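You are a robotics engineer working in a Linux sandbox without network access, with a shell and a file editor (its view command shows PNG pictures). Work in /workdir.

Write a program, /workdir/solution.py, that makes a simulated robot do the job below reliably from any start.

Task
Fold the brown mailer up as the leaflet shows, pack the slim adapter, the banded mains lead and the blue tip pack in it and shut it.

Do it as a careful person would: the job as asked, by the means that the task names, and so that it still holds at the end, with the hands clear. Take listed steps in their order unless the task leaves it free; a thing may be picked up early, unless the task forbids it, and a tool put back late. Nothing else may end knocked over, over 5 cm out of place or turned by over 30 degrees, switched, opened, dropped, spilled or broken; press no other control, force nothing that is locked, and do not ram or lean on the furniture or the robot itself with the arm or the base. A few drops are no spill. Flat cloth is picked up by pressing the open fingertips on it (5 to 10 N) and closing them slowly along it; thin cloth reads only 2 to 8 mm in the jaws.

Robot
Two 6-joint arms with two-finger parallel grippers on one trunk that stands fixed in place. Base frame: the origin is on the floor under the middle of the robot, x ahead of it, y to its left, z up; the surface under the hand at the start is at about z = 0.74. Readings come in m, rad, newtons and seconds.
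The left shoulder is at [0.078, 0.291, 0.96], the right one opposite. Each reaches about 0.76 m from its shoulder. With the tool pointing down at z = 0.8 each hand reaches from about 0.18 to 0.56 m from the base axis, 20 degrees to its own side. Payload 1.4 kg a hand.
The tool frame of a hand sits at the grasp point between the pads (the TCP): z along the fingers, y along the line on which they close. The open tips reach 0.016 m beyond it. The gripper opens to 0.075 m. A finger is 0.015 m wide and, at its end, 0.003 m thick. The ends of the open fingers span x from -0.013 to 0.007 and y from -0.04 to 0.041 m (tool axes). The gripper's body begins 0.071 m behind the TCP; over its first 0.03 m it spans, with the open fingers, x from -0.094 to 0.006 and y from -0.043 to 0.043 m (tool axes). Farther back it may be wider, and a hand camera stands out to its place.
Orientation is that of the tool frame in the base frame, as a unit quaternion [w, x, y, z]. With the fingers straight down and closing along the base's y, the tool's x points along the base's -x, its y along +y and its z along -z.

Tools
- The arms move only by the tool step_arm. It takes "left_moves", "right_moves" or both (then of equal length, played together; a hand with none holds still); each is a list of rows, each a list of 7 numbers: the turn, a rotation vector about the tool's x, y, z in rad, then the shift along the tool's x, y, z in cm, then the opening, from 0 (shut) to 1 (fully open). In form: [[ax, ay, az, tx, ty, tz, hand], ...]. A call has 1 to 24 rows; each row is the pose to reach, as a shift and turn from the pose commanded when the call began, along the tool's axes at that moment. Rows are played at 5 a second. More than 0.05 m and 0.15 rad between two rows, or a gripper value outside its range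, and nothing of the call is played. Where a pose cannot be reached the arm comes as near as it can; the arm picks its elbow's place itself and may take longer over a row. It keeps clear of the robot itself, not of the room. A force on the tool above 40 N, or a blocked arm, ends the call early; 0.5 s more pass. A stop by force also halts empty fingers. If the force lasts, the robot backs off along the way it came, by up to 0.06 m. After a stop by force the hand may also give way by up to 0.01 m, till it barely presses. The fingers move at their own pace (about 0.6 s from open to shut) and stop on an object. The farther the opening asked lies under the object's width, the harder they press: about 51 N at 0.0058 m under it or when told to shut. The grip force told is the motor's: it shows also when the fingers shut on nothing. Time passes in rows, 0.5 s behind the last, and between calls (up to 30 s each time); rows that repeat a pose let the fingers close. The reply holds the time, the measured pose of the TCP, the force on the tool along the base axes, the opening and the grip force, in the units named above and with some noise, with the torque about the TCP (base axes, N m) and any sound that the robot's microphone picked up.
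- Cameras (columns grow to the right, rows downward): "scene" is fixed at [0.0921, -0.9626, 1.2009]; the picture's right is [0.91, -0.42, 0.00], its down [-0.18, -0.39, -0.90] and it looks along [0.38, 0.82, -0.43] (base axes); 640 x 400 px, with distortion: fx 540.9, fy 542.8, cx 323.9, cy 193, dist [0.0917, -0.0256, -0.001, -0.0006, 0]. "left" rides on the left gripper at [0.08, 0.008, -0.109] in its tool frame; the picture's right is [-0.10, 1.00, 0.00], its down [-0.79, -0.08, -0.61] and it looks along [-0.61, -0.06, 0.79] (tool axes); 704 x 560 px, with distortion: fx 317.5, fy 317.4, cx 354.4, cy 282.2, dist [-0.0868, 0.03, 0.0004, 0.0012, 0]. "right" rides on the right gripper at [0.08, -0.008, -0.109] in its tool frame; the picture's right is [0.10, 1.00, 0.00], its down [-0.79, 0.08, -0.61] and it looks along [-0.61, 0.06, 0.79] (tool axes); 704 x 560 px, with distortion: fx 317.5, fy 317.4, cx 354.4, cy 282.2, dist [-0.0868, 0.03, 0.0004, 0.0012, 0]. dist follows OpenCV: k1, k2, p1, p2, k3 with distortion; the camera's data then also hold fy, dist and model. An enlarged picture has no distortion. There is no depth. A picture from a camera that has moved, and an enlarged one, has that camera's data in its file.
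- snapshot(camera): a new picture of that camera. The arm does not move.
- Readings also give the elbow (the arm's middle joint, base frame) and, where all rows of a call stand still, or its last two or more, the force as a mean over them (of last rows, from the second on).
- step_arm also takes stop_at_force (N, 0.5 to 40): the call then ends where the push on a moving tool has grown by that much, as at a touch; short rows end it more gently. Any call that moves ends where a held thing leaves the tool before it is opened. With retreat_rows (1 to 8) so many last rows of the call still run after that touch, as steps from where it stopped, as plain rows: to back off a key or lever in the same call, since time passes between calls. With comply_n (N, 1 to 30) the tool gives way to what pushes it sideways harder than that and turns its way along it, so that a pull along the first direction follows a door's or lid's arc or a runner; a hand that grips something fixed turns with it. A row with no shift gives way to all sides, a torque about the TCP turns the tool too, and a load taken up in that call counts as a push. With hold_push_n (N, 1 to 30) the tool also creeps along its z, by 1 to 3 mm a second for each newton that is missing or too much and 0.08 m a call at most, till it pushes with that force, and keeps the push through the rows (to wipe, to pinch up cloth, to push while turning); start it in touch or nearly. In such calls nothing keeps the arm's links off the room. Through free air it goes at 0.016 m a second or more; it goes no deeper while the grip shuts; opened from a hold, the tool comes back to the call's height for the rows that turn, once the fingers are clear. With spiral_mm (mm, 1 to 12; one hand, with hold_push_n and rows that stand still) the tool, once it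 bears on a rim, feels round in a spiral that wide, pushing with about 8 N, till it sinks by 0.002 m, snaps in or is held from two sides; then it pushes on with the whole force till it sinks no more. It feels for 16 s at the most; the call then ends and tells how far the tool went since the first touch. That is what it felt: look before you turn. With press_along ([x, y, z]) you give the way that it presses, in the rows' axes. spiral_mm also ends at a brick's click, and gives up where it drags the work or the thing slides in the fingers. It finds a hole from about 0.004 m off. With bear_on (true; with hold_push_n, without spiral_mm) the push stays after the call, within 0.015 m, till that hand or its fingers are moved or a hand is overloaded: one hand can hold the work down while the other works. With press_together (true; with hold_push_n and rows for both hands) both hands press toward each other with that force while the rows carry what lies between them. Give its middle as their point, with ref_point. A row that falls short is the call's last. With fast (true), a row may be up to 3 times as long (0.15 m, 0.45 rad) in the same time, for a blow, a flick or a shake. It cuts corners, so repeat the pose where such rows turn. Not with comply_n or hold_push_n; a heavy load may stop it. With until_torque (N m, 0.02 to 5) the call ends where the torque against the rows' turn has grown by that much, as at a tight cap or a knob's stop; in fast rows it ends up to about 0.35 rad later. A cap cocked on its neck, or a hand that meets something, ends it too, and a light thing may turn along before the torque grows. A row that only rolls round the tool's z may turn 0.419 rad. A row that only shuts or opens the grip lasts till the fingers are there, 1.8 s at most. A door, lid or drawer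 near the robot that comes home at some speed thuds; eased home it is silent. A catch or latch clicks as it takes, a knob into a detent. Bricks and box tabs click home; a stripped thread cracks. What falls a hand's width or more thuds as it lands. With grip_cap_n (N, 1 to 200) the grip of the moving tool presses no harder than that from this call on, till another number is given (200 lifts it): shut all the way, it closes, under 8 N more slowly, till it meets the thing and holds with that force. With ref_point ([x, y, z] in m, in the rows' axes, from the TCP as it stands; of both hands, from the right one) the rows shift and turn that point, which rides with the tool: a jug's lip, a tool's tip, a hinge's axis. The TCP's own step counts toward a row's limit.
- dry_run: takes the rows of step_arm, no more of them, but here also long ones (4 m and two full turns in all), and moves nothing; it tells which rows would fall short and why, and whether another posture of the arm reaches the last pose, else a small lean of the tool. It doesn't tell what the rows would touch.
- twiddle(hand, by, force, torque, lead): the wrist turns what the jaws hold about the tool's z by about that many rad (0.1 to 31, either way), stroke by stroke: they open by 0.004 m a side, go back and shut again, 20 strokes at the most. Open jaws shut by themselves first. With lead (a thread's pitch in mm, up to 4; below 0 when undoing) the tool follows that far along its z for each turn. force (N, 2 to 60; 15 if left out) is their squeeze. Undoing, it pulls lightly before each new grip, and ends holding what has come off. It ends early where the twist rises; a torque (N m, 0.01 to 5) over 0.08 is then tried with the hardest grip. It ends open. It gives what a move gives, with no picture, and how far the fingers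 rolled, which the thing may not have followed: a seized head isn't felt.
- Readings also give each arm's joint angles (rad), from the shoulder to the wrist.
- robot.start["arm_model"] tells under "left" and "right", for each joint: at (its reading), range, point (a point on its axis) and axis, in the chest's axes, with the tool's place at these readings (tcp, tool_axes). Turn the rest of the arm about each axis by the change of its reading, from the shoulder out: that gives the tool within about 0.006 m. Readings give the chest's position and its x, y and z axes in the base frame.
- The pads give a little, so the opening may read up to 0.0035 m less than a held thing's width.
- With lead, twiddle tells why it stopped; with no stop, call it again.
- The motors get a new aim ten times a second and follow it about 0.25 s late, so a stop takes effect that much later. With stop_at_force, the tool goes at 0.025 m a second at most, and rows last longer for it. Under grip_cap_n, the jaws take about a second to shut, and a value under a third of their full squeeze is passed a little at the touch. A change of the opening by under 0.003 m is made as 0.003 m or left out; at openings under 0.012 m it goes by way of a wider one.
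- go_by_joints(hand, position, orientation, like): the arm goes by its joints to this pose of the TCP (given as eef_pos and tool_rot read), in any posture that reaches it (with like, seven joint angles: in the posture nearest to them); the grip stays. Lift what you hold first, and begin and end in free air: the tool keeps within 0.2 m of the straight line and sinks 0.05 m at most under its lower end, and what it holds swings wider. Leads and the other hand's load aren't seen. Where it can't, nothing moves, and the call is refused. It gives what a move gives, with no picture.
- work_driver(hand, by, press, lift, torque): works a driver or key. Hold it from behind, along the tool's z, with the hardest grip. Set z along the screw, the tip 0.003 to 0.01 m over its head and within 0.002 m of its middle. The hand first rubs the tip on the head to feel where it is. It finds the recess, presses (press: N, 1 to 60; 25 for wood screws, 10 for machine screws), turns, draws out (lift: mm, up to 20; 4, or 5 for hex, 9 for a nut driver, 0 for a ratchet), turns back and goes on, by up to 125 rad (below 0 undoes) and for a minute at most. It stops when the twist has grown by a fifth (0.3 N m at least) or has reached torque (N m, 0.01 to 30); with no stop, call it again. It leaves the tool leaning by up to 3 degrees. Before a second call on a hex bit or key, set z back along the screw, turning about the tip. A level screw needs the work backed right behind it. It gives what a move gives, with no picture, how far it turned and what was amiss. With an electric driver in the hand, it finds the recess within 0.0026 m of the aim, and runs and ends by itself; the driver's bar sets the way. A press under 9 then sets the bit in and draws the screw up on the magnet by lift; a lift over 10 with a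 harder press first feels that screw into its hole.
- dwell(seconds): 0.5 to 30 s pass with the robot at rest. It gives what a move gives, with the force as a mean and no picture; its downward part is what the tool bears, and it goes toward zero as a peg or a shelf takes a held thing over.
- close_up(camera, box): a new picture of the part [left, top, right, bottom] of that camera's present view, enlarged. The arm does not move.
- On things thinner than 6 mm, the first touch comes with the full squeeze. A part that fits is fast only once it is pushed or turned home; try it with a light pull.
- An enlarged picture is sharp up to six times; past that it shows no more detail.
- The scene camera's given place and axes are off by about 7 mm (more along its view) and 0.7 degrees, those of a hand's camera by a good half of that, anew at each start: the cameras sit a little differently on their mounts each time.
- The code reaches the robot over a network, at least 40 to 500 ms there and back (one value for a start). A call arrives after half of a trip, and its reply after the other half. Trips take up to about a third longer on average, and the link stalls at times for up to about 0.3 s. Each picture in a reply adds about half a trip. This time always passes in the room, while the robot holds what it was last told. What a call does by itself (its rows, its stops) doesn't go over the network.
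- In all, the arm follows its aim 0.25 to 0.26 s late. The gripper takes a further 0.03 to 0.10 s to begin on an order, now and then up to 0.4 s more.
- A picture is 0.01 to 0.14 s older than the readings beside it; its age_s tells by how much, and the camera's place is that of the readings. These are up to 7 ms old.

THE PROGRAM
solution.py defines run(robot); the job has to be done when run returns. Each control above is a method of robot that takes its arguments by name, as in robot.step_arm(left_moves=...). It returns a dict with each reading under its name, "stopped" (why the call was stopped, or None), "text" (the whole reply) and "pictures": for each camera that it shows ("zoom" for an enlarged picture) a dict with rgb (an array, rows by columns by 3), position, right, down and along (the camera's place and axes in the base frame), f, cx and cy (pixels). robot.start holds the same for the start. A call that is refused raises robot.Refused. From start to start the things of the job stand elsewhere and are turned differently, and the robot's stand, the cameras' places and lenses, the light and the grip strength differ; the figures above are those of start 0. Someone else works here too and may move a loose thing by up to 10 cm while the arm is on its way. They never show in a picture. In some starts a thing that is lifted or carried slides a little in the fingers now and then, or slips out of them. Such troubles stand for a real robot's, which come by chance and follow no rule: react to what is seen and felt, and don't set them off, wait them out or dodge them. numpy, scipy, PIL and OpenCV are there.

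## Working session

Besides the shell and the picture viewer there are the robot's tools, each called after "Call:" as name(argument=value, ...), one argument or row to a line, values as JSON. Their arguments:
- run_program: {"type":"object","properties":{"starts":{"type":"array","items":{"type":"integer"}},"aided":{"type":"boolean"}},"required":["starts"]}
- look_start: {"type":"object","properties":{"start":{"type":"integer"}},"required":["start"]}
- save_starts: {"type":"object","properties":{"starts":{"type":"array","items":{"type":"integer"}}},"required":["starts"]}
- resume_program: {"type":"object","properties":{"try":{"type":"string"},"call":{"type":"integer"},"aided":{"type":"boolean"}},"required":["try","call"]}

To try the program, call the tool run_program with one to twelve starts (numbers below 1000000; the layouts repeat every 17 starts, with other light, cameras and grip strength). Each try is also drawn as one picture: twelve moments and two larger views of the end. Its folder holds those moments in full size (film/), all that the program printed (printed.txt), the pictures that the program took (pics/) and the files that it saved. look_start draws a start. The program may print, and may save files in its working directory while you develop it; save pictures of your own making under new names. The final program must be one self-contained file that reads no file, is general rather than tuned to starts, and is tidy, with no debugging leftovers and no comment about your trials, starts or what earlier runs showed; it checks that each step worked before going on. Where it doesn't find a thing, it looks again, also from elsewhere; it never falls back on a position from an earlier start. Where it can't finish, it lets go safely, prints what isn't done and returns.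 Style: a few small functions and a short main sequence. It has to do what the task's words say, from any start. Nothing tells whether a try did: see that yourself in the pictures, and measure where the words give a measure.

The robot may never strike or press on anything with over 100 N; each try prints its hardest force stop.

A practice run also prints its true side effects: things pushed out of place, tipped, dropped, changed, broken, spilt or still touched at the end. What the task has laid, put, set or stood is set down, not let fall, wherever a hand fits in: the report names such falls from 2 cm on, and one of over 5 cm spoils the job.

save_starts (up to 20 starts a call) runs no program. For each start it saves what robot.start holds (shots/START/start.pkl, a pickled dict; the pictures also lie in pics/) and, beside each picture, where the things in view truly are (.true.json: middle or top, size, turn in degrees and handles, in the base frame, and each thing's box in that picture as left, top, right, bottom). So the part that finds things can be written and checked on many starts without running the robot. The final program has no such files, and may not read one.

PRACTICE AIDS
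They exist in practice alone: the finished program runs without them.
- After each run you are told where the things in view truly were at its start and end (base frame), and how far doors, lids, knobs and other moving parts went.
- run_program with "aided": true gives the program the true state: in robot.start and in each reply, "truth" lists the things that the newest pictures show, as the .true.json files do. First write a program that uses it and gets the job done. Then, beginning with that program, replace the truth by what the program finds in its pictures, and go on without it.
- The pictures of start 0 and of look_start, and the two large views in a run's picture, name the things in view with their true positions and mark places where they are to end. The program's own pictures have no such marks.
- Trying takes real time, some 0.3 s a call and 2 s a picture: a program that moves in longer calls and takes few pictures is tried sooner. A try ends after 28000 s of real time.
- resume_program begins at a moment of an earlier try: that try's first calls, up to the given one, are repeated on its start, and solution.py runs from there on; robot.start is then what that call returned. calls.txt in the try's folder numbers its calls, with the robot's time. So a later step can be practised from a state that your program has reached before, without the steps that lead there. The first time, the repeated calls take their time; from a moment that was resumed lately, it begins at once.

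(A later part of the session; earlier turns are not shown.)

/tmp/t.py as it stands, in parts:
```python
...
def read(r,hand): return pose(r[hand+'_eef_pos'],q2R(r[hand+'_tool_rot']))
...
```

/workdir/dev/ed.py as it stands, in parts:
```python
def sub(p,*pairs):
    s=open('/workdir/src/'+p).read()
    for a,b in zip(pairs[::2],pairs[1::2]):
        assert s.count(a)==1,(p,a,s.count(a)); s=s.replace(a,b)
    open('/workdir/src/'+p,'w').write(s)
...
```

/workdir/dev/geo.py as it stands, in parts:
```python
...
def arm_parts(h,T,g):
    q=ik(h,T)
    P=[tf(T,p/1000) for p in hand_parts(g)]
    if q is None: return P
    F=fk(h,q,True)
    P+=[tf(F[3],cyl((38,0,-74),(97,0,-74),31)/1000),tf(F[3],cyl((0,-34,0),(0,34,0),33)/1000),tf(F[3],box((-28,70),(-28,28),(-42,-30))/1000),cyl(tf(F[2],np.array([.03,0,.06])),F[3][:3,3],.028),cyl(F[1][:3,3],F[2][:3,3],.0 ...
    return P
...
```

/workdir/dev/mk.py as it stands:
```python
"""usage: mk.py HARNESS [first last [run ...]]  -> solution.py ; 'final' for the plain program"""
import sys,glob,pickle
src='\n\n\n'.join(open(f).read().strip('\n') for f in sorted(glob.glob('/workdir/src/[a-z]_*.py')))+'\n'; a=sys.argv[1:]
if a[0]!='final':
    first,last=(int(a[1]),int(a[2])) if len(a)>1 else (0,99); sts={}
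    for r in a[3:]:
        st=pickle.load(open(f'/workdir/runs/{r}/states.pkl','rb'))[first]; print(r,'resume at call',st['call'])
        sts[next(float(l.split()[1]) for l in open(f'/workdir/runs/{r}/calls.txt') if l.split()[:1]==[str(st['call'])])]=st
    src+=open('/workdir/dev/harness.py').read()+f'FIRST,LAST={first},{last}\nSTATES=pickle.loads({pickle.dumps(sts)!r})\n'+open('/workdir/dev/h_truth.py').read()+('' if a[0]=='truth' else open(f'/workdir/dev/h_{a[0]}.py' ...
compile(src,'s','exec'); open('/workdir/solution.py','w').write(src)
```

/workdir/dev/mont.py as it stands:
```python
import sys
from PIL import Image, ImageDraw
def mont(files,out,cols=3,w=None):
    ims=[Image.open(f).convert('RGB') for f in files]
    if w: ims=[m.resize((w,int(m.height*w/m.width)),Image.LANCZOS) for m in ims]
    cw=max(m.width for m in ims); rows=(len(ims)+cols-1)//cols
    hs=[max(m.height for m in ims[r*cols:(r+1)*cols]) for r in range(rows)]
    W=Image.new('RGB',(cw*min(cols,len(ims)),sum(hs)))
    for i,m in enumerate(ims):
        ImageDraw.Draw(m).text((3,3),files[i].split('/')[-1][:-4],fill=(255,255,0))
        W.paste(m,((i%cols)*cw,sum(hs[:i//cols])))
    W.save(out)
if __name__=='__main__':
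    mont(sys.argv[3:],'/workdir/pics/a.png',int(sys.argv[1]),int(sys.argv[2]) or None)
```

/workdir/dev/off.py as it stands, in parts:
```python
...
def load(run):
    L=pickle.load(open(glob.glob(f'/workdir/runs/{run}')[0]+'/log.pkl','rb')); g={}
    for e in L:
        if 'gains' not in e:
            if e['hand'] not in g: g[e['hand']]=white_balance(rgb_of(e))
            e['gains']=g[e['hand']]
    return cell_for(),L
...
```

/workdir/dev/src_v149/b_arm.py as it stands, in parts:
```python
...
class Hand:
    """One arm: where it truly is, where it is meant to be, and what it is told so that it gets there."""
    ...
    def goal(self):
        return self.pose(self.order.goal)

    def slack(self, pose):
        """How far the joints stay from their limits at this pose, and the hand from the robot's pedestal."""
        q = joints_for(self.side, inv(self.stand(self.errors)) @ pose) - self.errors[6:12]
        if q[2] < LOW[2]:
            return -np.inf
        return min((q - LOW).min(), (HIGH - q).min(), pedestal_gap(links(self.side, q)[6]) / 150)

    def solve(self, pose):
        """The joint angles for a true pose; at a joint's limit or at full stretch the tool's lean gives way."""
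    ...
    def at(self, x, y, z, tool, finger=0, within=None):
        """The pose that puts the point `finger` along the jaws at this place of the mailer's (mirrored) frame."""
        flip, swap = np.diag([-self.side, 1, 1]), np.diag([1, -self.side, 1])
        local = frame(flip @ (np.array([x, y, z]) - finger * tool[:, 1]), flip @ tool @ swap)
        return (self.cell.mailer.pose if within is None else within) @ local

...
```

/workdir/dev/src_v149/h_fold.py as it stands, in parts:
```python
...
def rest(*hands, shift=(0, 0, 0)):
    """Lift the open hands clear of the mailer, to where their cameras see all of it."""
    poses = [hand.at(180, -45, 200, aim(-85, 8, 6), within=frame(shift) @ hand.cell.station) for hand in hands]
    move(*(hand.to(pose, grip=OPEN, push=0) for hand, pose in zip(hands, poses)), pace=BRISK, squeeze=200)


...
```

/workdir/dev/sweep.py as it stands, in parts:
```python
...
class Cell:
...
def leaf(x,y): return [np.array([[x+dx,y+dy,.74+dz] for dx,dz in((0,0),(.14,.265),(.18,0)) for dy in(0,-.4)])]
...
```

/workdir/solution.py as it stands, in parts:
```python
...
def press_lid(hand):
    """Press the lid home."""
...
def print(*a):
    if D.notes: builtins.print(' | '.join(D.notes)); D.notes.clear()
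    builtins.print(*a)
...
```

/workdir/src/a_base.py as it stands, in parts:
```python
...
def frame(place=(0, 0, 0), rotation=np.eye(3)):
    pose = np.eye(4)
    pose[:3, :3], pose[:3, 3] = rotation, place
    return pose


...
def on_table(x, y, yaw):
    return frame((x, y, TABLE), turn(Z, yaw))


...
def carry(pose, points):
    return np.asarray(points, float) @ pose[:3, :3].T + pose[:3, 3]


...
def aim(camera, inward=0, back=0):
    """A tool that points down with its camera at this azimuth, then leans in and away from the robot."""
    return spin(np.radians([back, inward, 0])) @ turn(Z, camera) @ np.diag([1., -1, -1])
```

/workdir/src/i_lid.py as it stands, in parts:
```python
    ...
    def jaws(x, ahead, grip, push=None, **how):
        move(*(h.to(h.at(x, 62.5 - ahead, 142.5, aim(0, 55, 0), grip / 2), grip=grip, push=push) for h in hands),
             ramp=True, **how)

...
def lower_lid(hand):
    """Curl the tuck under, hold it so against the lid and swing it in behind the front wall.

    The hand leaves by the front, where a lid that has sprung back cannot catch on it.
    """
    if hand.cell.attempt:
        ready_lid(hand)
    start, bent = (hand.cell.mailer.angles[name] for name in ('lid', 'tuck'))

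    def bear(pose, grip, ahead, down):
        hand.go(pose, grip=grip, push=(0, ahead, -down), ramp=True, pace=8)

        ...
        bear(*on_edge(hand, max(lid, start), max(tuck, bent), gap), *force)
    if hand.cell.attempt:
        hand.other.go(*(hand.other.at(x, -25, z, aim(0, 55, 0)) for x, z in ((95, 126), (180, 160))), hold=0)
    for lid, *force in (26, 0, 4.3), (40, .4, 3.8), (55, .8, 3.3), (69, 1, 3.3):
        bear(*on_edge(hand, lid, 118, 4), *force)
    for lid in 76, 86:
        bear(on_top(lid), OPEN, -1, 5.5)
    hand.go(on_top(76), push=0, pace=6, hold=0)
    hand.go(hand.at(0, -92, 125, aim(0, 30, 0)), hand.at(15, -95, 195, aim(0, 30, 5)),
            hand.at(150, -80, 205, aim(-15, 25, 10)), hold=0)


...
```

```bash
cd /workdir && python3 dev/mk.py final && cp solution.py dev/final_v150.py && cp -r src dev/src_v150 && ls runs/150_start59 runs/150_start82 2>&1 | head; cd dev && cat mv.py && python3 - <<'EOF'
import pickle,numpy as np,glob
np.set_printoptions(precision=1,suppress=True,linewidth=200)
for r in ['150_start101','150_start109','150_start104','150_start100','150_start103']:
    M=pickle.load(open(f'/workdir/runs/{r}/moves.pkl','rb')); print(r)
    for tag,call,t,m,A,box,tilt in M:
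        if 'press_lid' in tag and 'right' in m and 'left' not in m:
            h=m['right']; print(' ',call,h['where'],'F',np.array(h['force']),'push',h.get('push',[0]*3)[2],'miss',h.get('miss'),'lid',A.get('lid'))
EOF
```

```text
runs/150_start59:
pics
printed.txt
solution.py

runs/150_start82:
pics
printed.txt
solution.py
import sys,pickle,glob,numpy as np
I=lambda a:','.join(str(int(round(v))) for v in np.atleast_1d(a))
short=lambda n:''.join(w[0] for w in n.split())+('g' if 'wing' in n else '')
ref={}; box=None; only=sys.argv[-1][1] if sys.argv[-1] in('-l','-r') else None; a=sys.argv[:-1] if only else sys.argv
for m in pickle.load(open(glob.glob(f'/workdir/runs/{a[1]}/moves.pkl')[0],'rb')):
    ch={n:v for n,v in (m[4] if len(m)>4 else {}).items() if abs(v-ref.get(n,0))>2.5}; ref.update(ch)
    if (int(a[2])<=m[1]<=int(a[3]) if len(a)>3 else m[0].startswith(tuple(a[2].split(',')))):
        b=I(m[5]) if len(m)>5 else ''
        print(m[1],*[f"{h[0]}({I(v['where'])}) e({I(v.get('miss',[]))}) {'r('+I(v['rot'])+') ' if 'rot' in v else ''}w{v['width']:.1f} F({I(v['force'])})" for h,v in m[3].items() if not only or h[0]==only],'' if b==box else f'[{b}]',*[f'{short(n)}{v:.0f}' for n,v in ch.items()]); box=b
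150_start101
  635 [ 24.6 -29.6 133.6] F [ 0.6 -0.1  1.6] push 0.0 miss [ 0.9  1.9 -1.4] lid 80.7
  636 [ 33.4 -35.8  92.3] F [1.3 0.  1.8] push -2.0 miss [ 8.1 -2.2 -5.8] lid 80.7
  637 [ 32.5 -37.9  80.5] F [ 0.6 -0.9  4.2] push -3.0 miss [ 7.5  0.1 -4.5] lid 86.5
  638 [ 32.3 -39.2  71.6] F [ 1.9 -0.7  5.5] push -4.0 miss [ 7.3  0.8 -3.4] lid 91.0
  639 [ 32.3 -39.3  71.1] F [ 0.4 -0.9 11.4] push -6.0 miss [7.3 0.7 1.1] lid 91.0
  640 [ 32.3 -40.5  70.3] F [ 0.8 -0.3 17.9] push -12.0 miss [ 7.3 -0.5  0.3] lid 91.0
  641 [ 32.5 -38.3  71.2] F [-1.9 -3.8 12.3] push -2.0 miss [7.5 1.7 1.2] lid 91.1
  642 [ 27.3 -34.7 121.6] F [ 0.2  0.  -2.8] push 0.0 miss [2.3 5.2 1.6] lid 87.3
150_start109
  594 [ 23.5 -32.  134.8] F [0. 0. 2.] push 0.0 miss [-0.4 -0.3 -0.1] lid 82.3
  595 [ 30.1 -35.5  93.8] F [0.2 1.  2.2] push -2.0 miss [ 4.9 -1.8 -4.3] lid 82.3
  596 [ 31.6 -39.6  81.4] F [ 0.7 -0.1  3.5] push -3.0 miss [ 6.6 -1.6 -3.6] lid 85.7
  597 [ 31.4 -40.2  71.8] F [ 1.  -1.1  5.3] push -4.0 miss [ 6.4 -0.2 -3.2] lid 91.0
  598 [ 31.5 -40.3  71. ] F [-0.3 -1.  10.6] push -6.0 miss [ 6.5 -0.3  1. ] lid 91.0
  599 [ 31.8 -40.8  70.2] F [-0.4 -0.2 16.9] push -12.0 miss [ 6.8 -0.8  0.2] lid 91.0
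  600 [ 31.  -40.   71.2] F [-0.7 -1.5 11.8] push -2.0 miss [6.  0.  1.2] lid 91.1
  601 [ 25.8 -35.2 121. ] F [-0.5 -0.5 -2.8] push 0.0 miss [0.5 4.4 1. ] lid 87.7
150_start104
  542 [ 21.3 -33.7 135.3] F [-2.5 -2.8 -1. ] push 0.0 miss [-2.2 -1.4  0.4] lid 84.4
  543 [ 31.1 -37.5  91.7] F [0.6 0.8 1.9] push -2.0 miss [ 5.8 -3.9 -6.4] lid 84.4
  544 [ 31.8 -41.5  80. ] F [ 0.8 -0.6  3.3] push -3.0 miss [ 6.6 -3.8 -5.1] lid 86.4
  545 [ 31.5 -42.   71.2] F [ 1.3 -0.2  5.2] push -4.0 miss [ 6.5 -2.  -3.8] lid 91.0
  546 [ 31.5 -42.7  70.2] F [ 0.2 -0.9 10.4] push -6.0 miss [ 6.5 -2.7  0.2] lid 91.0
  547 [ 31.5 -44.   69. ] F [-0.3 -1.  15.1] push -12.0 miss [ 6.5 -4.  -1. ] lid 91.0
  548 [ 31.4 -42.   71. ] F [-0.8 -1.8 11.3] push -2.0 miss [ 6.4 -2.   1. ] lid 91.1
  549 [ 26.3 -37.5 120.1] F [ 0.3 -0.3 -2.4] push 0.0 miss [1.  2.1 0.1] lid 89.6
150_start100
  681 [ 21.3 -32.9 134.4] F [-2.  -4.1 -0.9] push 0.0 miss [-2.  -0.7 -0.5] lid 91.0
  682 [ 28.8 -37.7  92.2] F [1.4 0.5 2.2] push -2.0 miss [ 3.6 -4.  -5.8] lid 91.0
  683 [ 32.4 -43.   75.6] F [ 1.8 -0.4  1.7] push -3.0 miss [ 7.2 -5.3 -9.4] lid 91.0
  684 [ 32.3 -43.7  71.5] F [ 0.  -1.   6.9] push -4.0 miss [ 7.3 -3.7 -3.5] lid 91.0
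  685 [ 32.  -44.2  70.6] F [-0.7 -0.8 12.5] push -6.0 miss [ 7.  -4.2  0.6] lid 91.1
  686 [ 32.6 -44.7  69.9] F [-0.5 -0.9 16.1] push -12.0 miss [ 7.6 -4.7 -0.1] lid 91.1
  687 [ 32.  -43.3  71. ] F [ 0.  -1.1 10.6] push -2.0 miss [ 7.  -3.3  1. ] lid 91.3
  688 [ 26.3 -38.6 120.3] F [-0.4 -0.7 -2.3] push 0.0 miss [1.  1.  0.3] lid 91.3
150_start103
  543 [ 20.3 -33.4 134.9] F [-2.3 -2.8 -0.7] push 0.0 miss [-3.  -1.2  0. ] lid 91.1
  544 [ 30.5 -38.3  90.8] F [0.4 0.1 2.4] push -2.0 miss [ 5.2 -4.7 -7.2] lid 91.1
  545 [ 34.8 -43.6  74.6] F [0.6 0.4 2.3] push -3.0 miss [  9.6  -5.9 -10.4] lid 91.1
  546 [ 34.1 -44.1  70.9] F [-0.4 -1.4  5.7] push -4.0 miss [ 9.1 -4.1 -4.1] lid 91.2
  547 [ 34.  -44.5  70.1] F [-0.8 -0.6 13.1] push -6.0 miss [ 9.  -4.5  0.1] lid 91.3
  548 [ 34.4 -44.8  68.8] F [-0.4 -0.1 16.7] push -12.0 miss [ 9.4 -4.8 -1.2] lid 91.4
  549 [ 34.1 -43.7  70.6] F [-3.  -2.4 11. ] push -2.0 miss [ 9.1 -3.7  0.6] lid 91.5
  550 [ 27.3 -36.  120.3] F [ 0.1  0.3 -2.4] push 0.0 miss [1.8 3.4 0.3] lid 91.5
```

```bash
cd /workdir && for s in 101 109 104; do echo == $s; cut -c1-120 runs/150_start$s/trace.txt | awk 'NR<=18 || NR>=38'; echo; done
```

```text
== 101
522 #0 r at 2,57,240 w51 box -1,-2,0 tilt 0 l2 t59 f90 b90 lwg95 rwg95
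524 #0 r at 2,52,220 w51 box -1,-2,0 tilt 0 l2 t59 f90 b90 lwg95 rwg95
526 #0 r at 2,30,203 w54 box -1,-2,0 tilt 0 l8 t77 f90 b91 lwg95 rwg95
528 #0 r at 3,26,184 w57 box -1,-2,0 tilt 0 l6 t101 f90 b91 lwg95 rwg95
530 #0 r at 4,28,170 w50 box -1,-2,0 tilt 0 l7 t116 f90 b91 lwg95 rwg95
532 #0 r at 3,26,164 w43 box -1,-2,0 tilt 0 l9 t126 f90 b91 lwg95 rwg95
534 #0 r at 3,13,152 w46 box -1,-2,0 tilt 0 l17 t127 f90 b91 lwg95 rwg95
536 #0 r at 3,-6,136 w46 box -1,-2,0 tilt 0 l32 t127 f90 b91 lwg95 rwg95
538 #0 r at 0,-7,185 w36 box 0,-20,-4 tilt 0 l15 t104 f90 b91 lwg95 rwg95
540 #0 r at -1,-23,119 w46 box 0,-19,-4 tilt 0 l37 t137 f90 b91 lwg95 rwg95
542 #0 r at -2,-29,98 w46 box 1,-14,-2 tilt 0 l54 t136 f90 b91 lwg95 rwg95
544 #0 r at -7,-13,108 w75 box -3,-7,-1 tilt 0 l34 t112 f90 b90 lwg95 rwg95
546 #0 r at -9,-11,107 w75 box -3,-7,-1 tilt 0 l36 t112 f90 b89 lwg95 rwg95
548 #0 r at -9,-13,112 w75 box -3,-9,-1 tilt 0 l32 t112 f90 b91 lwg95 rwg95
550 #0 r at 149,-78,205 w75 box 5,-84,-1 tilt 0 l21 t77 f90 b91 lwg95 rwg95
552 #0 l at 180,-51,203 w75 box 5,-84,-1 tilt 0 l21 t77 f90 b91 lwg95 rwg95
556 #1 r at -7,-71,184 w0 box 0,0,0 tilt 0 l21 t77 f90 b91 lwg95 rwg95
558 #1 l at 99,-48,91 w0 box 0,0,0 tilt 0 l21 t77 f90 b91 lwg95 rwg95
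602 #1 r at 4,67,221 w56 box 0,-1,0 tilt 0 l-3 t74 f90 b89 lwg95 rwg95
604 #1 r at 2,67,213 w56 box 0,-1,0 tilt 0 l-1 t74 f90 b89 lwg95 rwg95
606 #1 r at 3,31,197 w56 box 0,-1,0 tilt 0 l6 t90 f90 b90 lwg95 rwg95
608 #1 r at 6,27,181 w56 box 0,-1,0 tilt 0 l6 t105 f90 b90 lwg95 rwg95
610 #1 r at 6,31,168 w50 box -1,0,-1 tilt 0 l6 t120 f90 b90 lwg95 rwg95
612 #1 r at 5,31,162 w41 box -1,-1,-2 tilt 0 l7 t132 f90 b90 lwg95 rwg95
614 #1 l at 179,-22,160 w0 box -1,-1,-2 tilt 0 l9 t132 f90 b90 lwg95 rwg95
616 #1 r at 5,10,147 w44 box -1,-1,-2 tilt 0 l21 t130 f90 b91 lwg95 rwg95
618 #1 r at 5,-9,131 w44 box -1,-1,-2 tilt 0 l36 t130 f90 b91 lwg95 rwg95
620 #1 r at 5,-23,112 w44 box -1,-2,-2 tilt 0 l52 t130 f90 b91 lwg95 rwg95
622 #1 r at 4,-31,90 w44 box -1,-2,-2 tilt 0 l67 t127 f90 b91 lwg95 rwg95
624 #1 r at -1,-37,86 w75 box -1,0,-2 tilt 0 l78 t99 f90 b91 lwg95 rwg95
626 #1 r at 0,-42,74 w75 box -1,-1,-2 tilt 0 l90 t90 f89 b91 lwg95 rwg95
628 #1 r at -2,-41,89 w75 box -1,-1,-2 tilt 0 l81 t98 f89 b91 lwg95 rwg95
630 #1 r at 148,-79,205 w75 box -1,-1,-2 tilt 0 l81 t98 f89 b91 lwg95 rwg95
632 #1 l at 189,27,201 w75 box -1,-1,-2 tilt 0 l81 t98 f89 b91 lwg95 rwg95

== 109
482 #0 r at 1,61,233 w51 box 0,-1,0 tilt 0 l-1 t60 f90 b90 lwg95 rwg95
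484 #0 r at 0,58,221 w51 box 0,-1,0 tilt 0 l0 t60 f90 b90 lwg95 rwg95
486 #0 r at 1,31,203 w54 box 0,-1,0 tilt 0 l7 t78 f90 b91 lwg95 rwg95
488 #0 r at 2,29,188 w57 box 0,-1,0 tilt 0 l7 t97 f90 b91 lwg95 rwg95
490 #0 r at 2,31,171 w50 box 0,-1,0 tilt 0 l4 t117 f90 b91 lwg95 rwg95
492 #0 r at 2,28,164 w43 box 0,-1,0 tilt 0 l7 t127 f90 b91 lwg95 rwg95
494 #0 r at 2,15,152 w46 box 0,-2,0 tilt 0 l15 t129 f90 b91 lwg95 rwg95
496 #0 r at 2,-4,139 w46 box 0,-2,0 tilt 0 l29 t129 f90 b91 lwg95 rwg95
498 #0 r at 2,-22,115 w46 box 0,-2,0 tilt 0 l49 t127 f90 b91 lwg95 rwg95
500 #0 r at 2,-34,87 w46 box 0,-2,0 tilt 0 l69 t123 f90 b91 lwg95 rwg95
502 #0 r at 4,-42,111 w75 box 1,-2,-1 tilt 0 l60 t75 f90 b91 lwg95 rwg95
504 #0 r at 4,-48,101 w75 box 1,-2,-1 tilt 0 l70 t75 f90 b91 lwg95 rwg95
506 #0 r at -1,-39,122 w75 box 0,-2,-1 tilt 0 l53 t75 f90 b91 lwg95 rwg95
508 #0 r at 150,-78,206 w75 box 0,-30,-9 tilt 0 l40 t75 f90 b91 lwg95 rwg95
510 #0 l at 191,-43,203 w74 box 0,-30,-9 tilt 0 l40 t75 f90 b91 lwg95 rwg95
514 #1 r at -6,-104,153 w0 box 0,1,0 tilt 0 l40 t75 f90 b91 lwg95 rwg95
516 #1 l at 96,-47,89 w0 box 0,1,0 tilt 0 l40 t75 f90 b91 lwg95 rwg95
518 #1 l at 95,-41,73 w0 box 0,1,0 tilt 0 l40 t75 f90 b91 lwg95 rwg95
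563 #1 r at 2,64,215 w55 box 0,-2,0 tilt 0 l-3 t75 f90 b89 lwg95 rwg95
565 #1 r at 2,35,201 w55 box 0,-2,0 tilt 0 l5 t87 f90 b89 lwg95 rwg95
567 #1 r at 4,28,181 w55 box 0,-2,0 tilt 0 l4 t106 f90 b89 lwg95 rwg95
569 #1 r at 5,32,168 w50 box 0,-2,0 tilt 0 l5 t121 f90 b89 lwg95 rwg95
571 #1 r at 5,31,164 w43 box 0,-3,-1 tilt 0 l6 t129 f90 b90 lwg96 rwg95
573 #1 l at 181,-23,159 w0 box 0,-3,-1 tilt 0 l8 t129 f90 b90 lwg95 rwg95
575 #1 r at 5,8,145 w46 box 0,-3,-1 tilt 0 l22 t130 f90 b91 lwg95 rwg95
577 #1 r at 5,-10,130 w46 box 0,-3,-1 tilt 0 l37 t129 f90 b91 lwg95 rwg95
579 #1 r at 5,-23,110 w46 box 0,-4,-1 tilt 0 l52 t129 f90 b91 lwg95 rwg95
581 #1 r at 5,-33,84 w46 box 0,-4,-1 tilt 0 l70 t127 f90 b91 lwg95 rwg95
583 #1 r at -1,-34,86 w75 box -3,1,-1 tilt 0 l77 t100 f90 b91 lwg94 rwg95
585 #1 r at -1,-37,76 w75 box -3,1,-1 tilt 0 l88 t91 f89 b91 lwg94 rwg95
587 #1 r at -1,-38,89 w75 box -2,0,-1 tilt 0 l82 t96 f89 b91 lwg94 rwg95
589 #1 r at 149,-79,207 w75 box -2,0,-1 tilt 0 l82 t96 f89 b91 lwg94 rwg95
591 #1 l at 189,-46,199 w75 box -2,0,-1 tilt 0 l82 t96 f89 b91 lwg94 rwg95

== 104
511 #0 r at 1,65,231 w50 box -1,-2,0 tilt 0 l-1 t67 f90 b90 lwg95 rwg95
513 #0 r at -1,61,221 w50 box -1,-2,0 tilt 0 l-1 t67 f90 b90 lwg95 rwg95
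515 #0 r at 1,40,202 w53 box -1,-2,0 tilt 0 l6 t82 f90 b90 lwg95 rwg95
517 #0 r at 2,36,184 w56 box -1,-2,0 tilt 0 l5 t106 f90 b91 lwg95 rwg95
519 #0 r at 2,39,169 w51 box -1,-2,0 tilt 0 l4 t122 f90 b90 lwg95 rwg95
521 #0 r at 2,31,160 w43 box -1,-2,0 tilt 0 l6 t131 f90 b91 lwg95 rwg95
523 #0 r at 2,19,150 w46 box -1,-2,0 tilt 0 l13 t132 f90 b91 lwg95 rwg95
525 #0 r at 2,2,136 w46 box -1,-2,0 tilt 0 l27 t133 f90 b91 lwg95 rwg95
527 #0 r at 3,-12,117 w46 box -1,-2,0 tilt 0 l42 t135 f90 b91 lwg95 rwg95
529 #0 r at 2,-23,90 w46 box -1,-2,0 tilt 0 l62 t134 f90 b91 lwg95 rwg95
531 #0 r at 0,-38,84 w75 box 3,-8,-2 tilt 0 l78 t99 f90 b91 lwg95 rwg95
533 #0 r at -1,-40,75 w75 box 3,-8,-2 tilt 0 l88 t92 f89 b91 lwg95 rwg95
535 #0 r at 2,-41,86 w74 box 3,-8,-2 tilt 0 l84 t95 f89 b91 lwg95 rwg95
537 #0 r at 149,-78,206 w74 box 3,-8,-2 tilt 0 l84 t95 f89 b91 lwg95 rwg95
539 #0 l at 186,-52,202 w74 box 3,-8,-2 tilt 0 l84 t95 f89 b91 lwg95 rwg95
```

```bash
cd /workdir && python3 - <<'EOF'
exec(open('dev/ed.py').read())
sub('i_lid.py',"""    hand.go(hand.at(0, -92, 125, aim(0, 30, 0)), hand.at(15, -95, 195, aim(0, 30, 5)),
            hand.at(150, -80, 205, aim(-15, 25, 10)), hold=0)
""","""    hand.go(frame(90 * Z) @ hand.goal(), hand.at(10, -40, 230, aim(0, 30, 12)),
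            hand.at(160, -50, 225, aim(-15, 25, 15)), hold=0)
""")
sub('i_lid.py',"The hand leaves by the front, where a lid that has sprung back cannot catch on it.","The hand leaves straight up and turns only when clear, since the lid may spring back between its jaws.")
EOF
cd dev && cat > t78.py <<'EOF'
import sys; sys.argv=['x']
exec(open('sweep.py').read().split("if __name__")[0])
np.set_printoptions(precision=2,suppress=True,linewidth=200)
for x0,y0 in (385,0),(380,20),(372,40),(368,60),(365,80):
  worst=[]
  for dx,dy,dw in (0,0,0),(-20,0,0),(20,15,5),(-15,-15,-5),(-15,20,5),(-60,0,0):
    c=Cell(x0,y0); rest(c.left,c.right); c.mailer.pose=on_table(x0+dx,y0+dy,-90+dw); c.mailer.angles.update(tuck=59,lid=2)
    marks=[]; _g=Hand.go
    def go(h,*p,**k): marks.append(len(c.rec)); _g(h,*p,**k)
    Hand.go=go; lower_lid(c.right); Hand.go=_g; n=len(c.rec); rest(c.left,c.right)
    seg=c.rec[marks[-1]:]; R=c.right
    sl=min(R.slack(d['right'][0]) for _,d in seg)
    A=[{h:geo.arm_parts(h,M(T),g/75) for h,(T,g) in d.items()} for _,d in seg[::2]]
    gap=min(geo.gap(a['left'],a['right'])[0] for a in A); lf=min(geo.gap(a['right'],leaf(.453,-.149))[0] for a in A)
    qs=np.array([R.solve(d['right'][0]) for _,d in seg]); 
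    worst.append(f'{sl:.2f}/{gap*1000:.0f}/{lf*1000:.0f}/{np.abs(np.diff(qs,axis=0)).max():.2f}')
  print(x0,y0,'slack/armgap/leaflet/max dq',*worst)
print(np.array([carry(inv(c.mailer.pose),d['right'][0][:3,3]) for _,d in seg]).round().tolist())
EOF
timeout 200 python3 t78.py; for s in 59 82 102 105 106 107 108; do echo $s $(ls ../runs/150_start$s/pics | tail -1) $(wc -c < ../runs/150_start$s/printed.txt); done; ls ../runs/149_start85
```

```text
385 0 slack/armgap/leaflet/max dq 0.45/86/150/0.12 0.45/83/152/0.11 0.45/74/132/0.13 0.45/96/147/0.12 0.45/64/150/0.12 0.33/84/156/0.10
380 20 slack/armgap/leaflet/max dq 0.45/86/155/0.12 0.45/83/157/0.11 0.45/74/139/0.13 0.45/96/152/0.11 0.45/64/155/0.12 0.29/84/160/0.10
372 40 slack/armgap/leaflet/max dq 0.46/86/162/0.12 0.46/83/164/0.11 0.46/74/152/0.13 0.46/96/159/0.11 0.46/64/162/0.12 0.24/84/167/0.10
368 60 slack/armgap/leaflet/max dq 0.46/86/165/0.11 0.46/83/167/0.11 0.46/74/162/0.13 0.46/96/162/0.11 0.46/64/165/0.12 0.24/84/171/0.10
365 80 slack/armgap/leaflet/max dq 0.46/86/169/0.11 0.46/83/171/0.11 0.46/74/166/0.13 0.46/96/165/0.11 0.46/64/169/0.12 0.24/84/175/0.10
[[0.0, -42.0, 106.0], [0.0, -42.0, 124.0], [0.0, -42.0, 142.0], [0.0, -42.0, 160.0], [0.0, -42.0, 178.0], [3.0, -41.0, 195.0], [7.0, -41.0, 213.0], [10.0, -40.0, 230.0], [29.0, -41.0, 229.0], [48.0, -42.0, 229.0], [66.0, -44.0, 228.0], [85.0, -45.0, 228.0], [104.0, -46.0, 227.0], [122.0, -48.0, 226.0], [141.0, -49.0, 226.0], [160.0, -50.0, 225.0], [162.0, -44.0, 222.0], [164.0, -37.0, 220.0], [166.0, -30.0, 218.0], [168.0, -24.0, 215.0], [170.0, -18.0, 212.0], [172.0, -11.0, 210.0], [174.0, -4.0, 208.0], [176.0, 2.0, 205.0], [178.0, 8.0, 202.0], [180.0, 15.0, 200.0]]
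59 448_right.png 284
82 505_right.png 255
102 505_left.png 518
105 452_right.png 227
106 483_right.png 236
107 485_left.png 278
108 489_left.png 586
calls.txt
film
film.png
pics
printed.txt
solution.py
```

View /workdir/runs/149_start85/film.png

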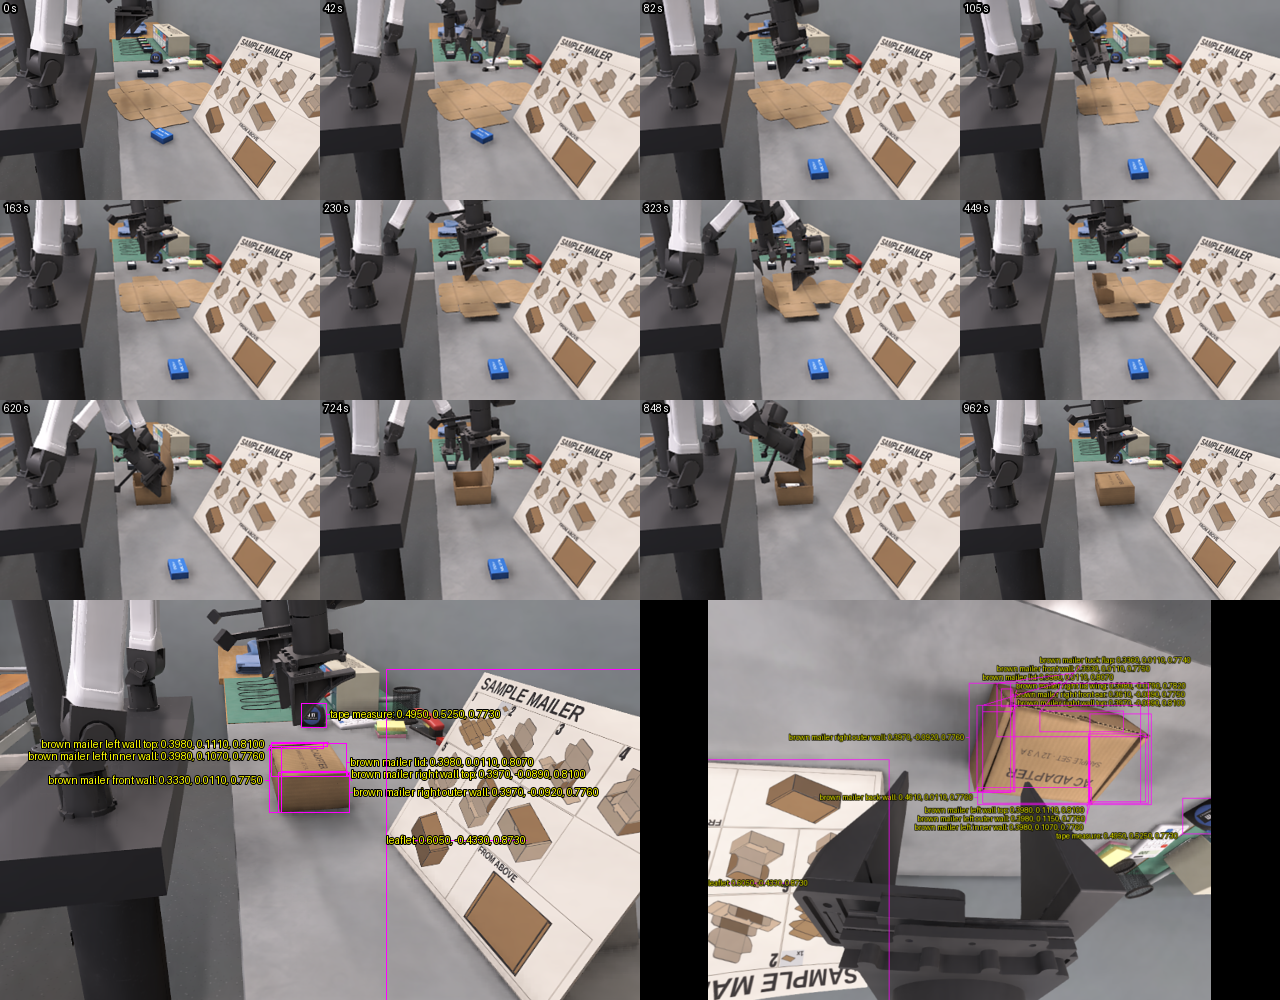

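```bash
cd /workdir && for s in 59 82 102 105 106 107 108; do echo "== $s"; cat runs/150_start$s/printed.txt | cut -c1-250; ls -l --time-style=full-iso runs/150_start$s/pics/*.png | tail -2 | awk '{print $7,$9}'; done; ls -l --time-style=full-iso runs/150_start103/pics/*.png | awk 'NR%16==1 {print $7,$9}'; cd dev; python3 mont.py 4 440 $(for s in 59 82 102 105 106 107 108; do ls ../runs/150_start$s/pics/*.png | tail -1; done)
```

```text
== 59
variant ('escape', None)
cal 0.4 | set adapter 35 180,-25,15,0 ok off 0,7,179 tilt0 | set lead 51 180,-25,15,-8 ok off 6,5,1 tilt0 | set pack 67 0,0,15,0 ok off 2,-1,-1 tilt0 | drag 92,-85,-14 | cal 0.8 | drag 1,-22,-1 | cal 0.6
station 368,60 at 374,60,-90 gauge 9,-4,-1 [8, 10, 10]
00:00:00.000000000 runs/150_start59/pics/447_left.png
00:00:00.000000000 runs/150_start59/pics/448_right.png
== 82
variant ('none', None)
cal 0.5 | close_in failed adapter 21 319,326,23>282,361,25 | set adapter 37 0,25,5,0 ok off -9,0,-180 tilt0 | set lead 53 180,-25,15,0 ok off 3,3,4 tilt0 | drag -25,-36,7 | cal 0.7
station 372,40 at 376,39,-91 gauge -9,10,1 [8, 10]
00:00:00.000000000 runs/150_start82/pics/504_left.png
00:00:00.000000000 runs/150_start82/pics/505_right.png
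== 102
variant ('up', 'banded mains lead')
cal 0.4 | set adapter 29 180,-25,15,0 ok off -1,3,-178 tilt0 | set pack 45 180,0,15,0 ok off -1,-3,-180 tilt0 | drag -58,24,-13 | cal 0.5 | drag -23,-1,1 | cal 0.6
station 372,40 at 377,35,-91 gauge -5,-8,-2 [8, 10, 10]
2 riw14 | 3 rbe11 | STOP 122 8 (right hand): the force on the tool passed its limit 
prise_back_ear: stopped in row 8 (right hand): the force on the tool passed its limit at 40 N (the readings are from after the stop); the commanded pose is now the measured one
00:00:00.000000000 runs/150_start102/pics/502_left.png
00:00:00.000000000 runs/150_start102/pics/505_left.png
== 105
variant ('escape', None)
cal 0.4 | set lead 29 0,0,15,0 ok off -3,-2,0 tilt0 | set pack 45 180,0,15,0 ok off 1,3,1 tilt0 | drag 42,-35,-36 | cal 0.7 | drag 5,-9,-4 | cal 0.8
station 365,80 at 368,82,-88 gauge 5,2,1 [8, 10, 10]
00:00:00.000000000 runs/150_start105/pics/451_left.png
00:00:00.000000000 runs/150_start105/pics/452_right.png
== 106
variant ('curl', None)
cal 0.4 | set adapter 29 0,-25,15,0 ok off -2,1,0 tilt0 | set pack 45 180,0,15,0 ok off -2,-3,-179 tilt0 | drag -50,-12,-22 | cal 0.8 | drag -5,-6,-4 | cal 0.6
station 380,20 at 382,19,-89 gauge 3,2,0 [8, 10, 10]
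00:00:00.000000000 runs/150_start106/pics/482_left.png
00:00:00.000000000 runs/150_start106/pics/483_right.png
== 107
variant ('up', None)
cal 0.5 | set adapter 29 180,0,15,0 ok off 4,-2,-180 tilt0 | set lead 45 0,-25,15,0 ok off 2,-8,177 tilt0 | set pack 61 0,0,15,0 ok off -2,0,1 tilt0 | drag -26,-20,-46 | cal 0.6 | drag -6,-7,-8 | cal 0.6
station 385,0 at 390,-1,-89 gauge -9,6,1 [8, 10, 10]
00:00:00.000000000 runs/150_start107/pics/481_left.png
00:00:00.000000000 runs/150_start107/pics/485_left.png
== 108
variant ('side', 'slim adapter')
cal 0.3 | set adapter 29 0,0,15,0 ok off -3,-2,178 tilt0 | set lead 45 180,-25,15,0 ok off 2,-1,-177 tilt0 | drag -30,76,8 | cal 0.6
station 372,40 at 371,42,-93 gauge -1,1,0 [8, 10]
2 riw14 | 3 rbe10 | 3#1 rbe20 | 4 liw16 | 5 lbe12 | 6 f12 | 7 f41 | 7#1 f86 rfe-36 lfe-36 | 8 f82 rfe88 | 9 f76 lfe86 | 10 f86 | STOP 230 3 (right hand): the force on the tool passed its limit 
fold_back_ear: stopped in row 3 (right hand): the force on the tool passed its limit at 40 N (the readings are from after the stop); the commanded pose is now the measured one
00:00:00.000000000 runs/150_start108/pics/487_left.png
00:00:00.000000000 runs/150_start108/pics/489_left.png
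00:00:00.000000000 runs/150_start103/pics/000_left.png
00:00:00.000000000 runs/150_start103/pics/044_left.png
00:00:00.000000000 runs/150_start103/pics/110_right.png
00:00:00.000000000 runs/150_start103/pics/180_right.png
00:00:00.000000000 runs/150_start103/pics/321_right.png
00:00:00.000000000 runs/150_start103/pics/484_right.png
00:00:00.000000000 runs/150_start103/pics/554_right.png
00:00:00.000000000 runs/150_start103/pics/593_scene.png
```

View /workdir/pics/a.png

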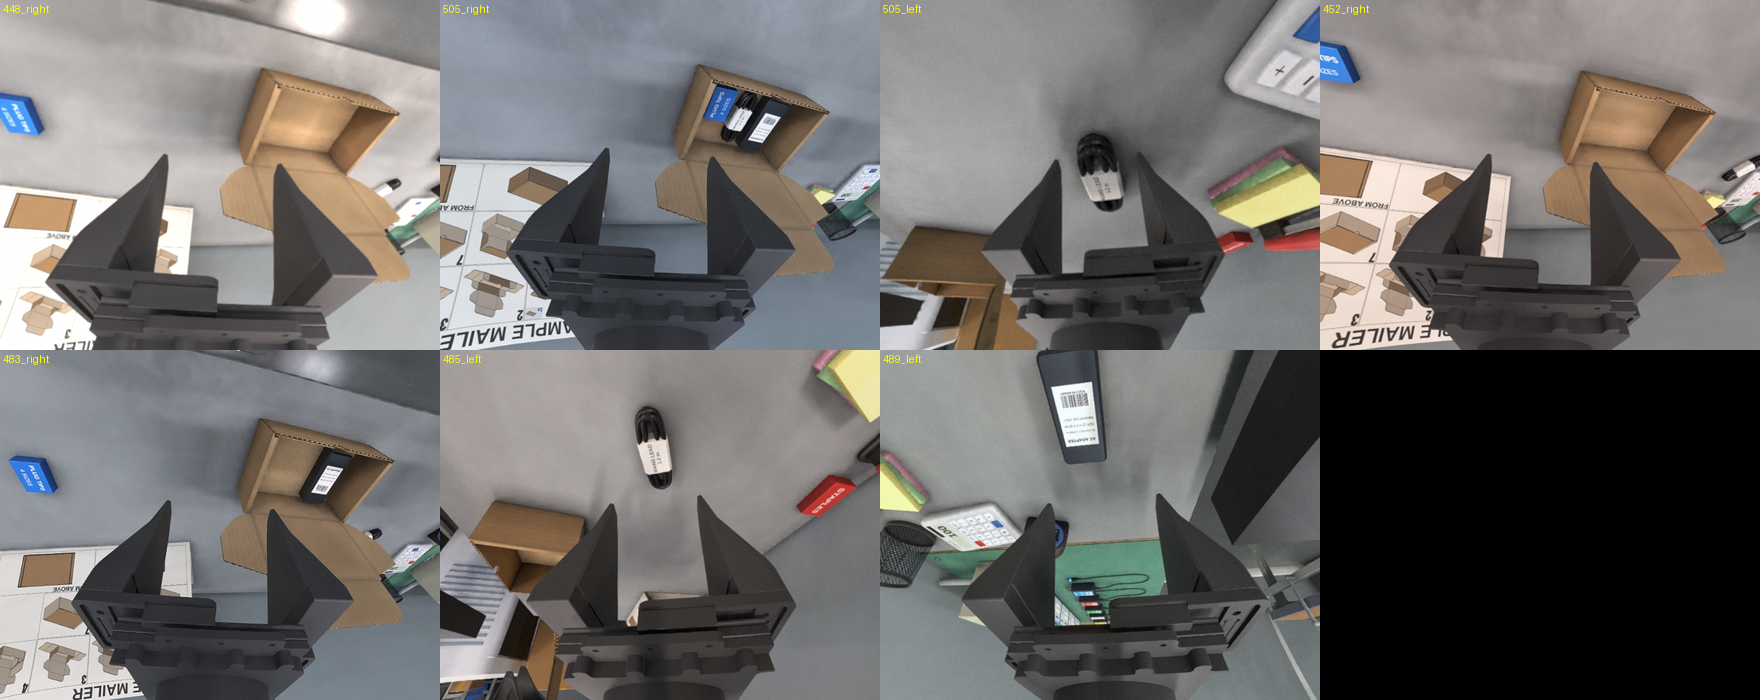

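```bash
cd /workdir && python3 dev/mk.py final && cp solution.py dev/final_v151.py && diff dev/final_v149.py solution.py; awk 'length>120' solution.py | wc -l; wc -l solution.py; grep -nE "open\(|pickle|truth|import |print\(" solution.py; python3 -m pyflakes solution.py 2>&1 | head -5; python3 - <<'EOF'
import pickle,importlib.util,numpy as np
sp=importlib.util.spec_from_file_location('s','/workdir/solution.py'); m=importlib.util.module_from_spec(sp); sp.loader.exec_module(m)
class R:
    Refused=RuntimeError
    start=pickle.load(open('/workdir/shots/104/start.pkl','rb'))
    calls=0
    def step_arm(s,**k):
        for n in 'left_moves','right_moves':
            if n in k:
                a=np.array(k[n]); assert len(a)<=24 and (0<=a[:,6]).all() and (a[:,6]<=1).all()
                d=np.diff(np.vstack([np.zeros(6),a[:,:6]]),axis=0); assert np.linalg.norm(d[:,3:],axis=1).max()<5
                Rr=m.Rotation.from_rotvec(np.vstack([np.zeros(3),a[:,:3]])); assert (Rr[:-1].inv()*Rr[1:]).magnitude().max()<.15
        s.calls+=1; return dict(s.start,stopped=None,text='')
r=R(); c=m.Cell(r)
for st in m.STATIONS:
    c.station=c.mailer.pose=st; c.mailer.angles.update(tuck=59,lid=2); m.rest(*c.hands); m.lower_lid(c.right); m.rest(*c.hands); m.press_lid(c.right)
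print('rows legal in',r.calls,'calls')
EOF
cd dev && timeout 200 python3 sweep.py "[(385,0),(365,80)]" | grep -E "==|lower_lid|TROUBLE|press_lid"
```

```text
7c7
< from collections import namedtuple
---
> from collections import Counter, namedtuple
687c687,688
<         body = np.maximum(body, (.2 - light) / .04)
---
>         sheen = np.minimum.reduce([(-.033 - warm) / .012, (warm + .12) / .02, (1.05 - light) / .08])
>         body = np.maximum.reduce([body, (.2 - light) / .04, np.minimum(sheen, 2. * (thing is ADAPTER) - 1)])
1043c1044
<     """The plainest grasp that reaches the thing with some room to spare."""
---
>     """The plainest grasp that reaches the thing with some room to spare and has not failed too often."""
1048c1049,1050
<     eases = {grasp: ease(grasp, place, mailer.pose if mailer.stands() else None) for grasp in grasps}
---
>     eases = {grasp: ease(grasp, place, mailer.pose if mailer.stands() else None)
>              for grasp in grasps if cell.misses[grasp] < 3}
1107a1110
>         cell.misses[grasp] += 1
1108a1112
>     cell.misses.clear()
1616c1620,1623
<     """Curl the tuck under, hold it so against the lid and swing it in behind the front wall."""
---
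>     """Curl the tuck under, hold it so against the lid and swing it in behind the front wall.
> 
>     The hand leaves straight up and turns only when clear, since the lid may spring back between its jaws.
>     """
1641c1648,1649
<     hand.go(frame(90 * Z) @ hand.goal(), hold=0)
---
>     hand.go(frame(90 * Z) @ hand.goal(), hand.at(10, -40, 230, aim(0, 30, 12)),
>             hand.at(160, -50, 225, aim(-15, 25, 15)), hold=0)
1667a1676
>         self.misses = Counter()   # how often each grasp has failed since a thing was last lifted
1728c1737
<     for cell.attempt in range(8):
---
>     for cell.attempt in range(9):
0
1792 solution.py
7:from collections import Counter, namedtuple
8:from contextlib import suppress
9:from itertools import product
11:import cv2
12:import numpy as np
13:from numpy.linalg import inv, norm
14:from scipy import ndimage
15:from scipy.optimize import least_squares
16:from scipy.spatial.transform import Rotation
721:def footprint(thing, margin):
735:            evidence[cover(place, footprint(other, 4))] = -1
754:    belt, top = footprint(thing, 12), thing.size[2]
941:    loose = [cover(place, footprint(thing, 22)) for thing, place in cell.places.items()]
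1151:    others = [cover(place, footprint(other, 0)) for other, place in cell.places.items() if other is not thing]
1179:    in_the_way = (cover(place, footprint(thing, -6)) & needed_room(cell)).any()
1711:        print(f'{action.__name__}: {trouble}')
1788:        print('The mailer is folded, packed and shut.')
1792:        print(f'Stopped because {trouble}. The mailer is not {", not ".join(to_do)}.')
python3.13: No module named pyflakes
rows legal in 120 calls
== 385 0 calls 366 rows 2063
   lower_lid:r  m0.17r4 PED(4, 'r', -5, -104, 98)
== 365 80 calls 366 rows 2059
   lower_lid:r  m0.01l6 plate39 told35('l', 'cam') PED(1, 'r', -5, -109, 102)
```

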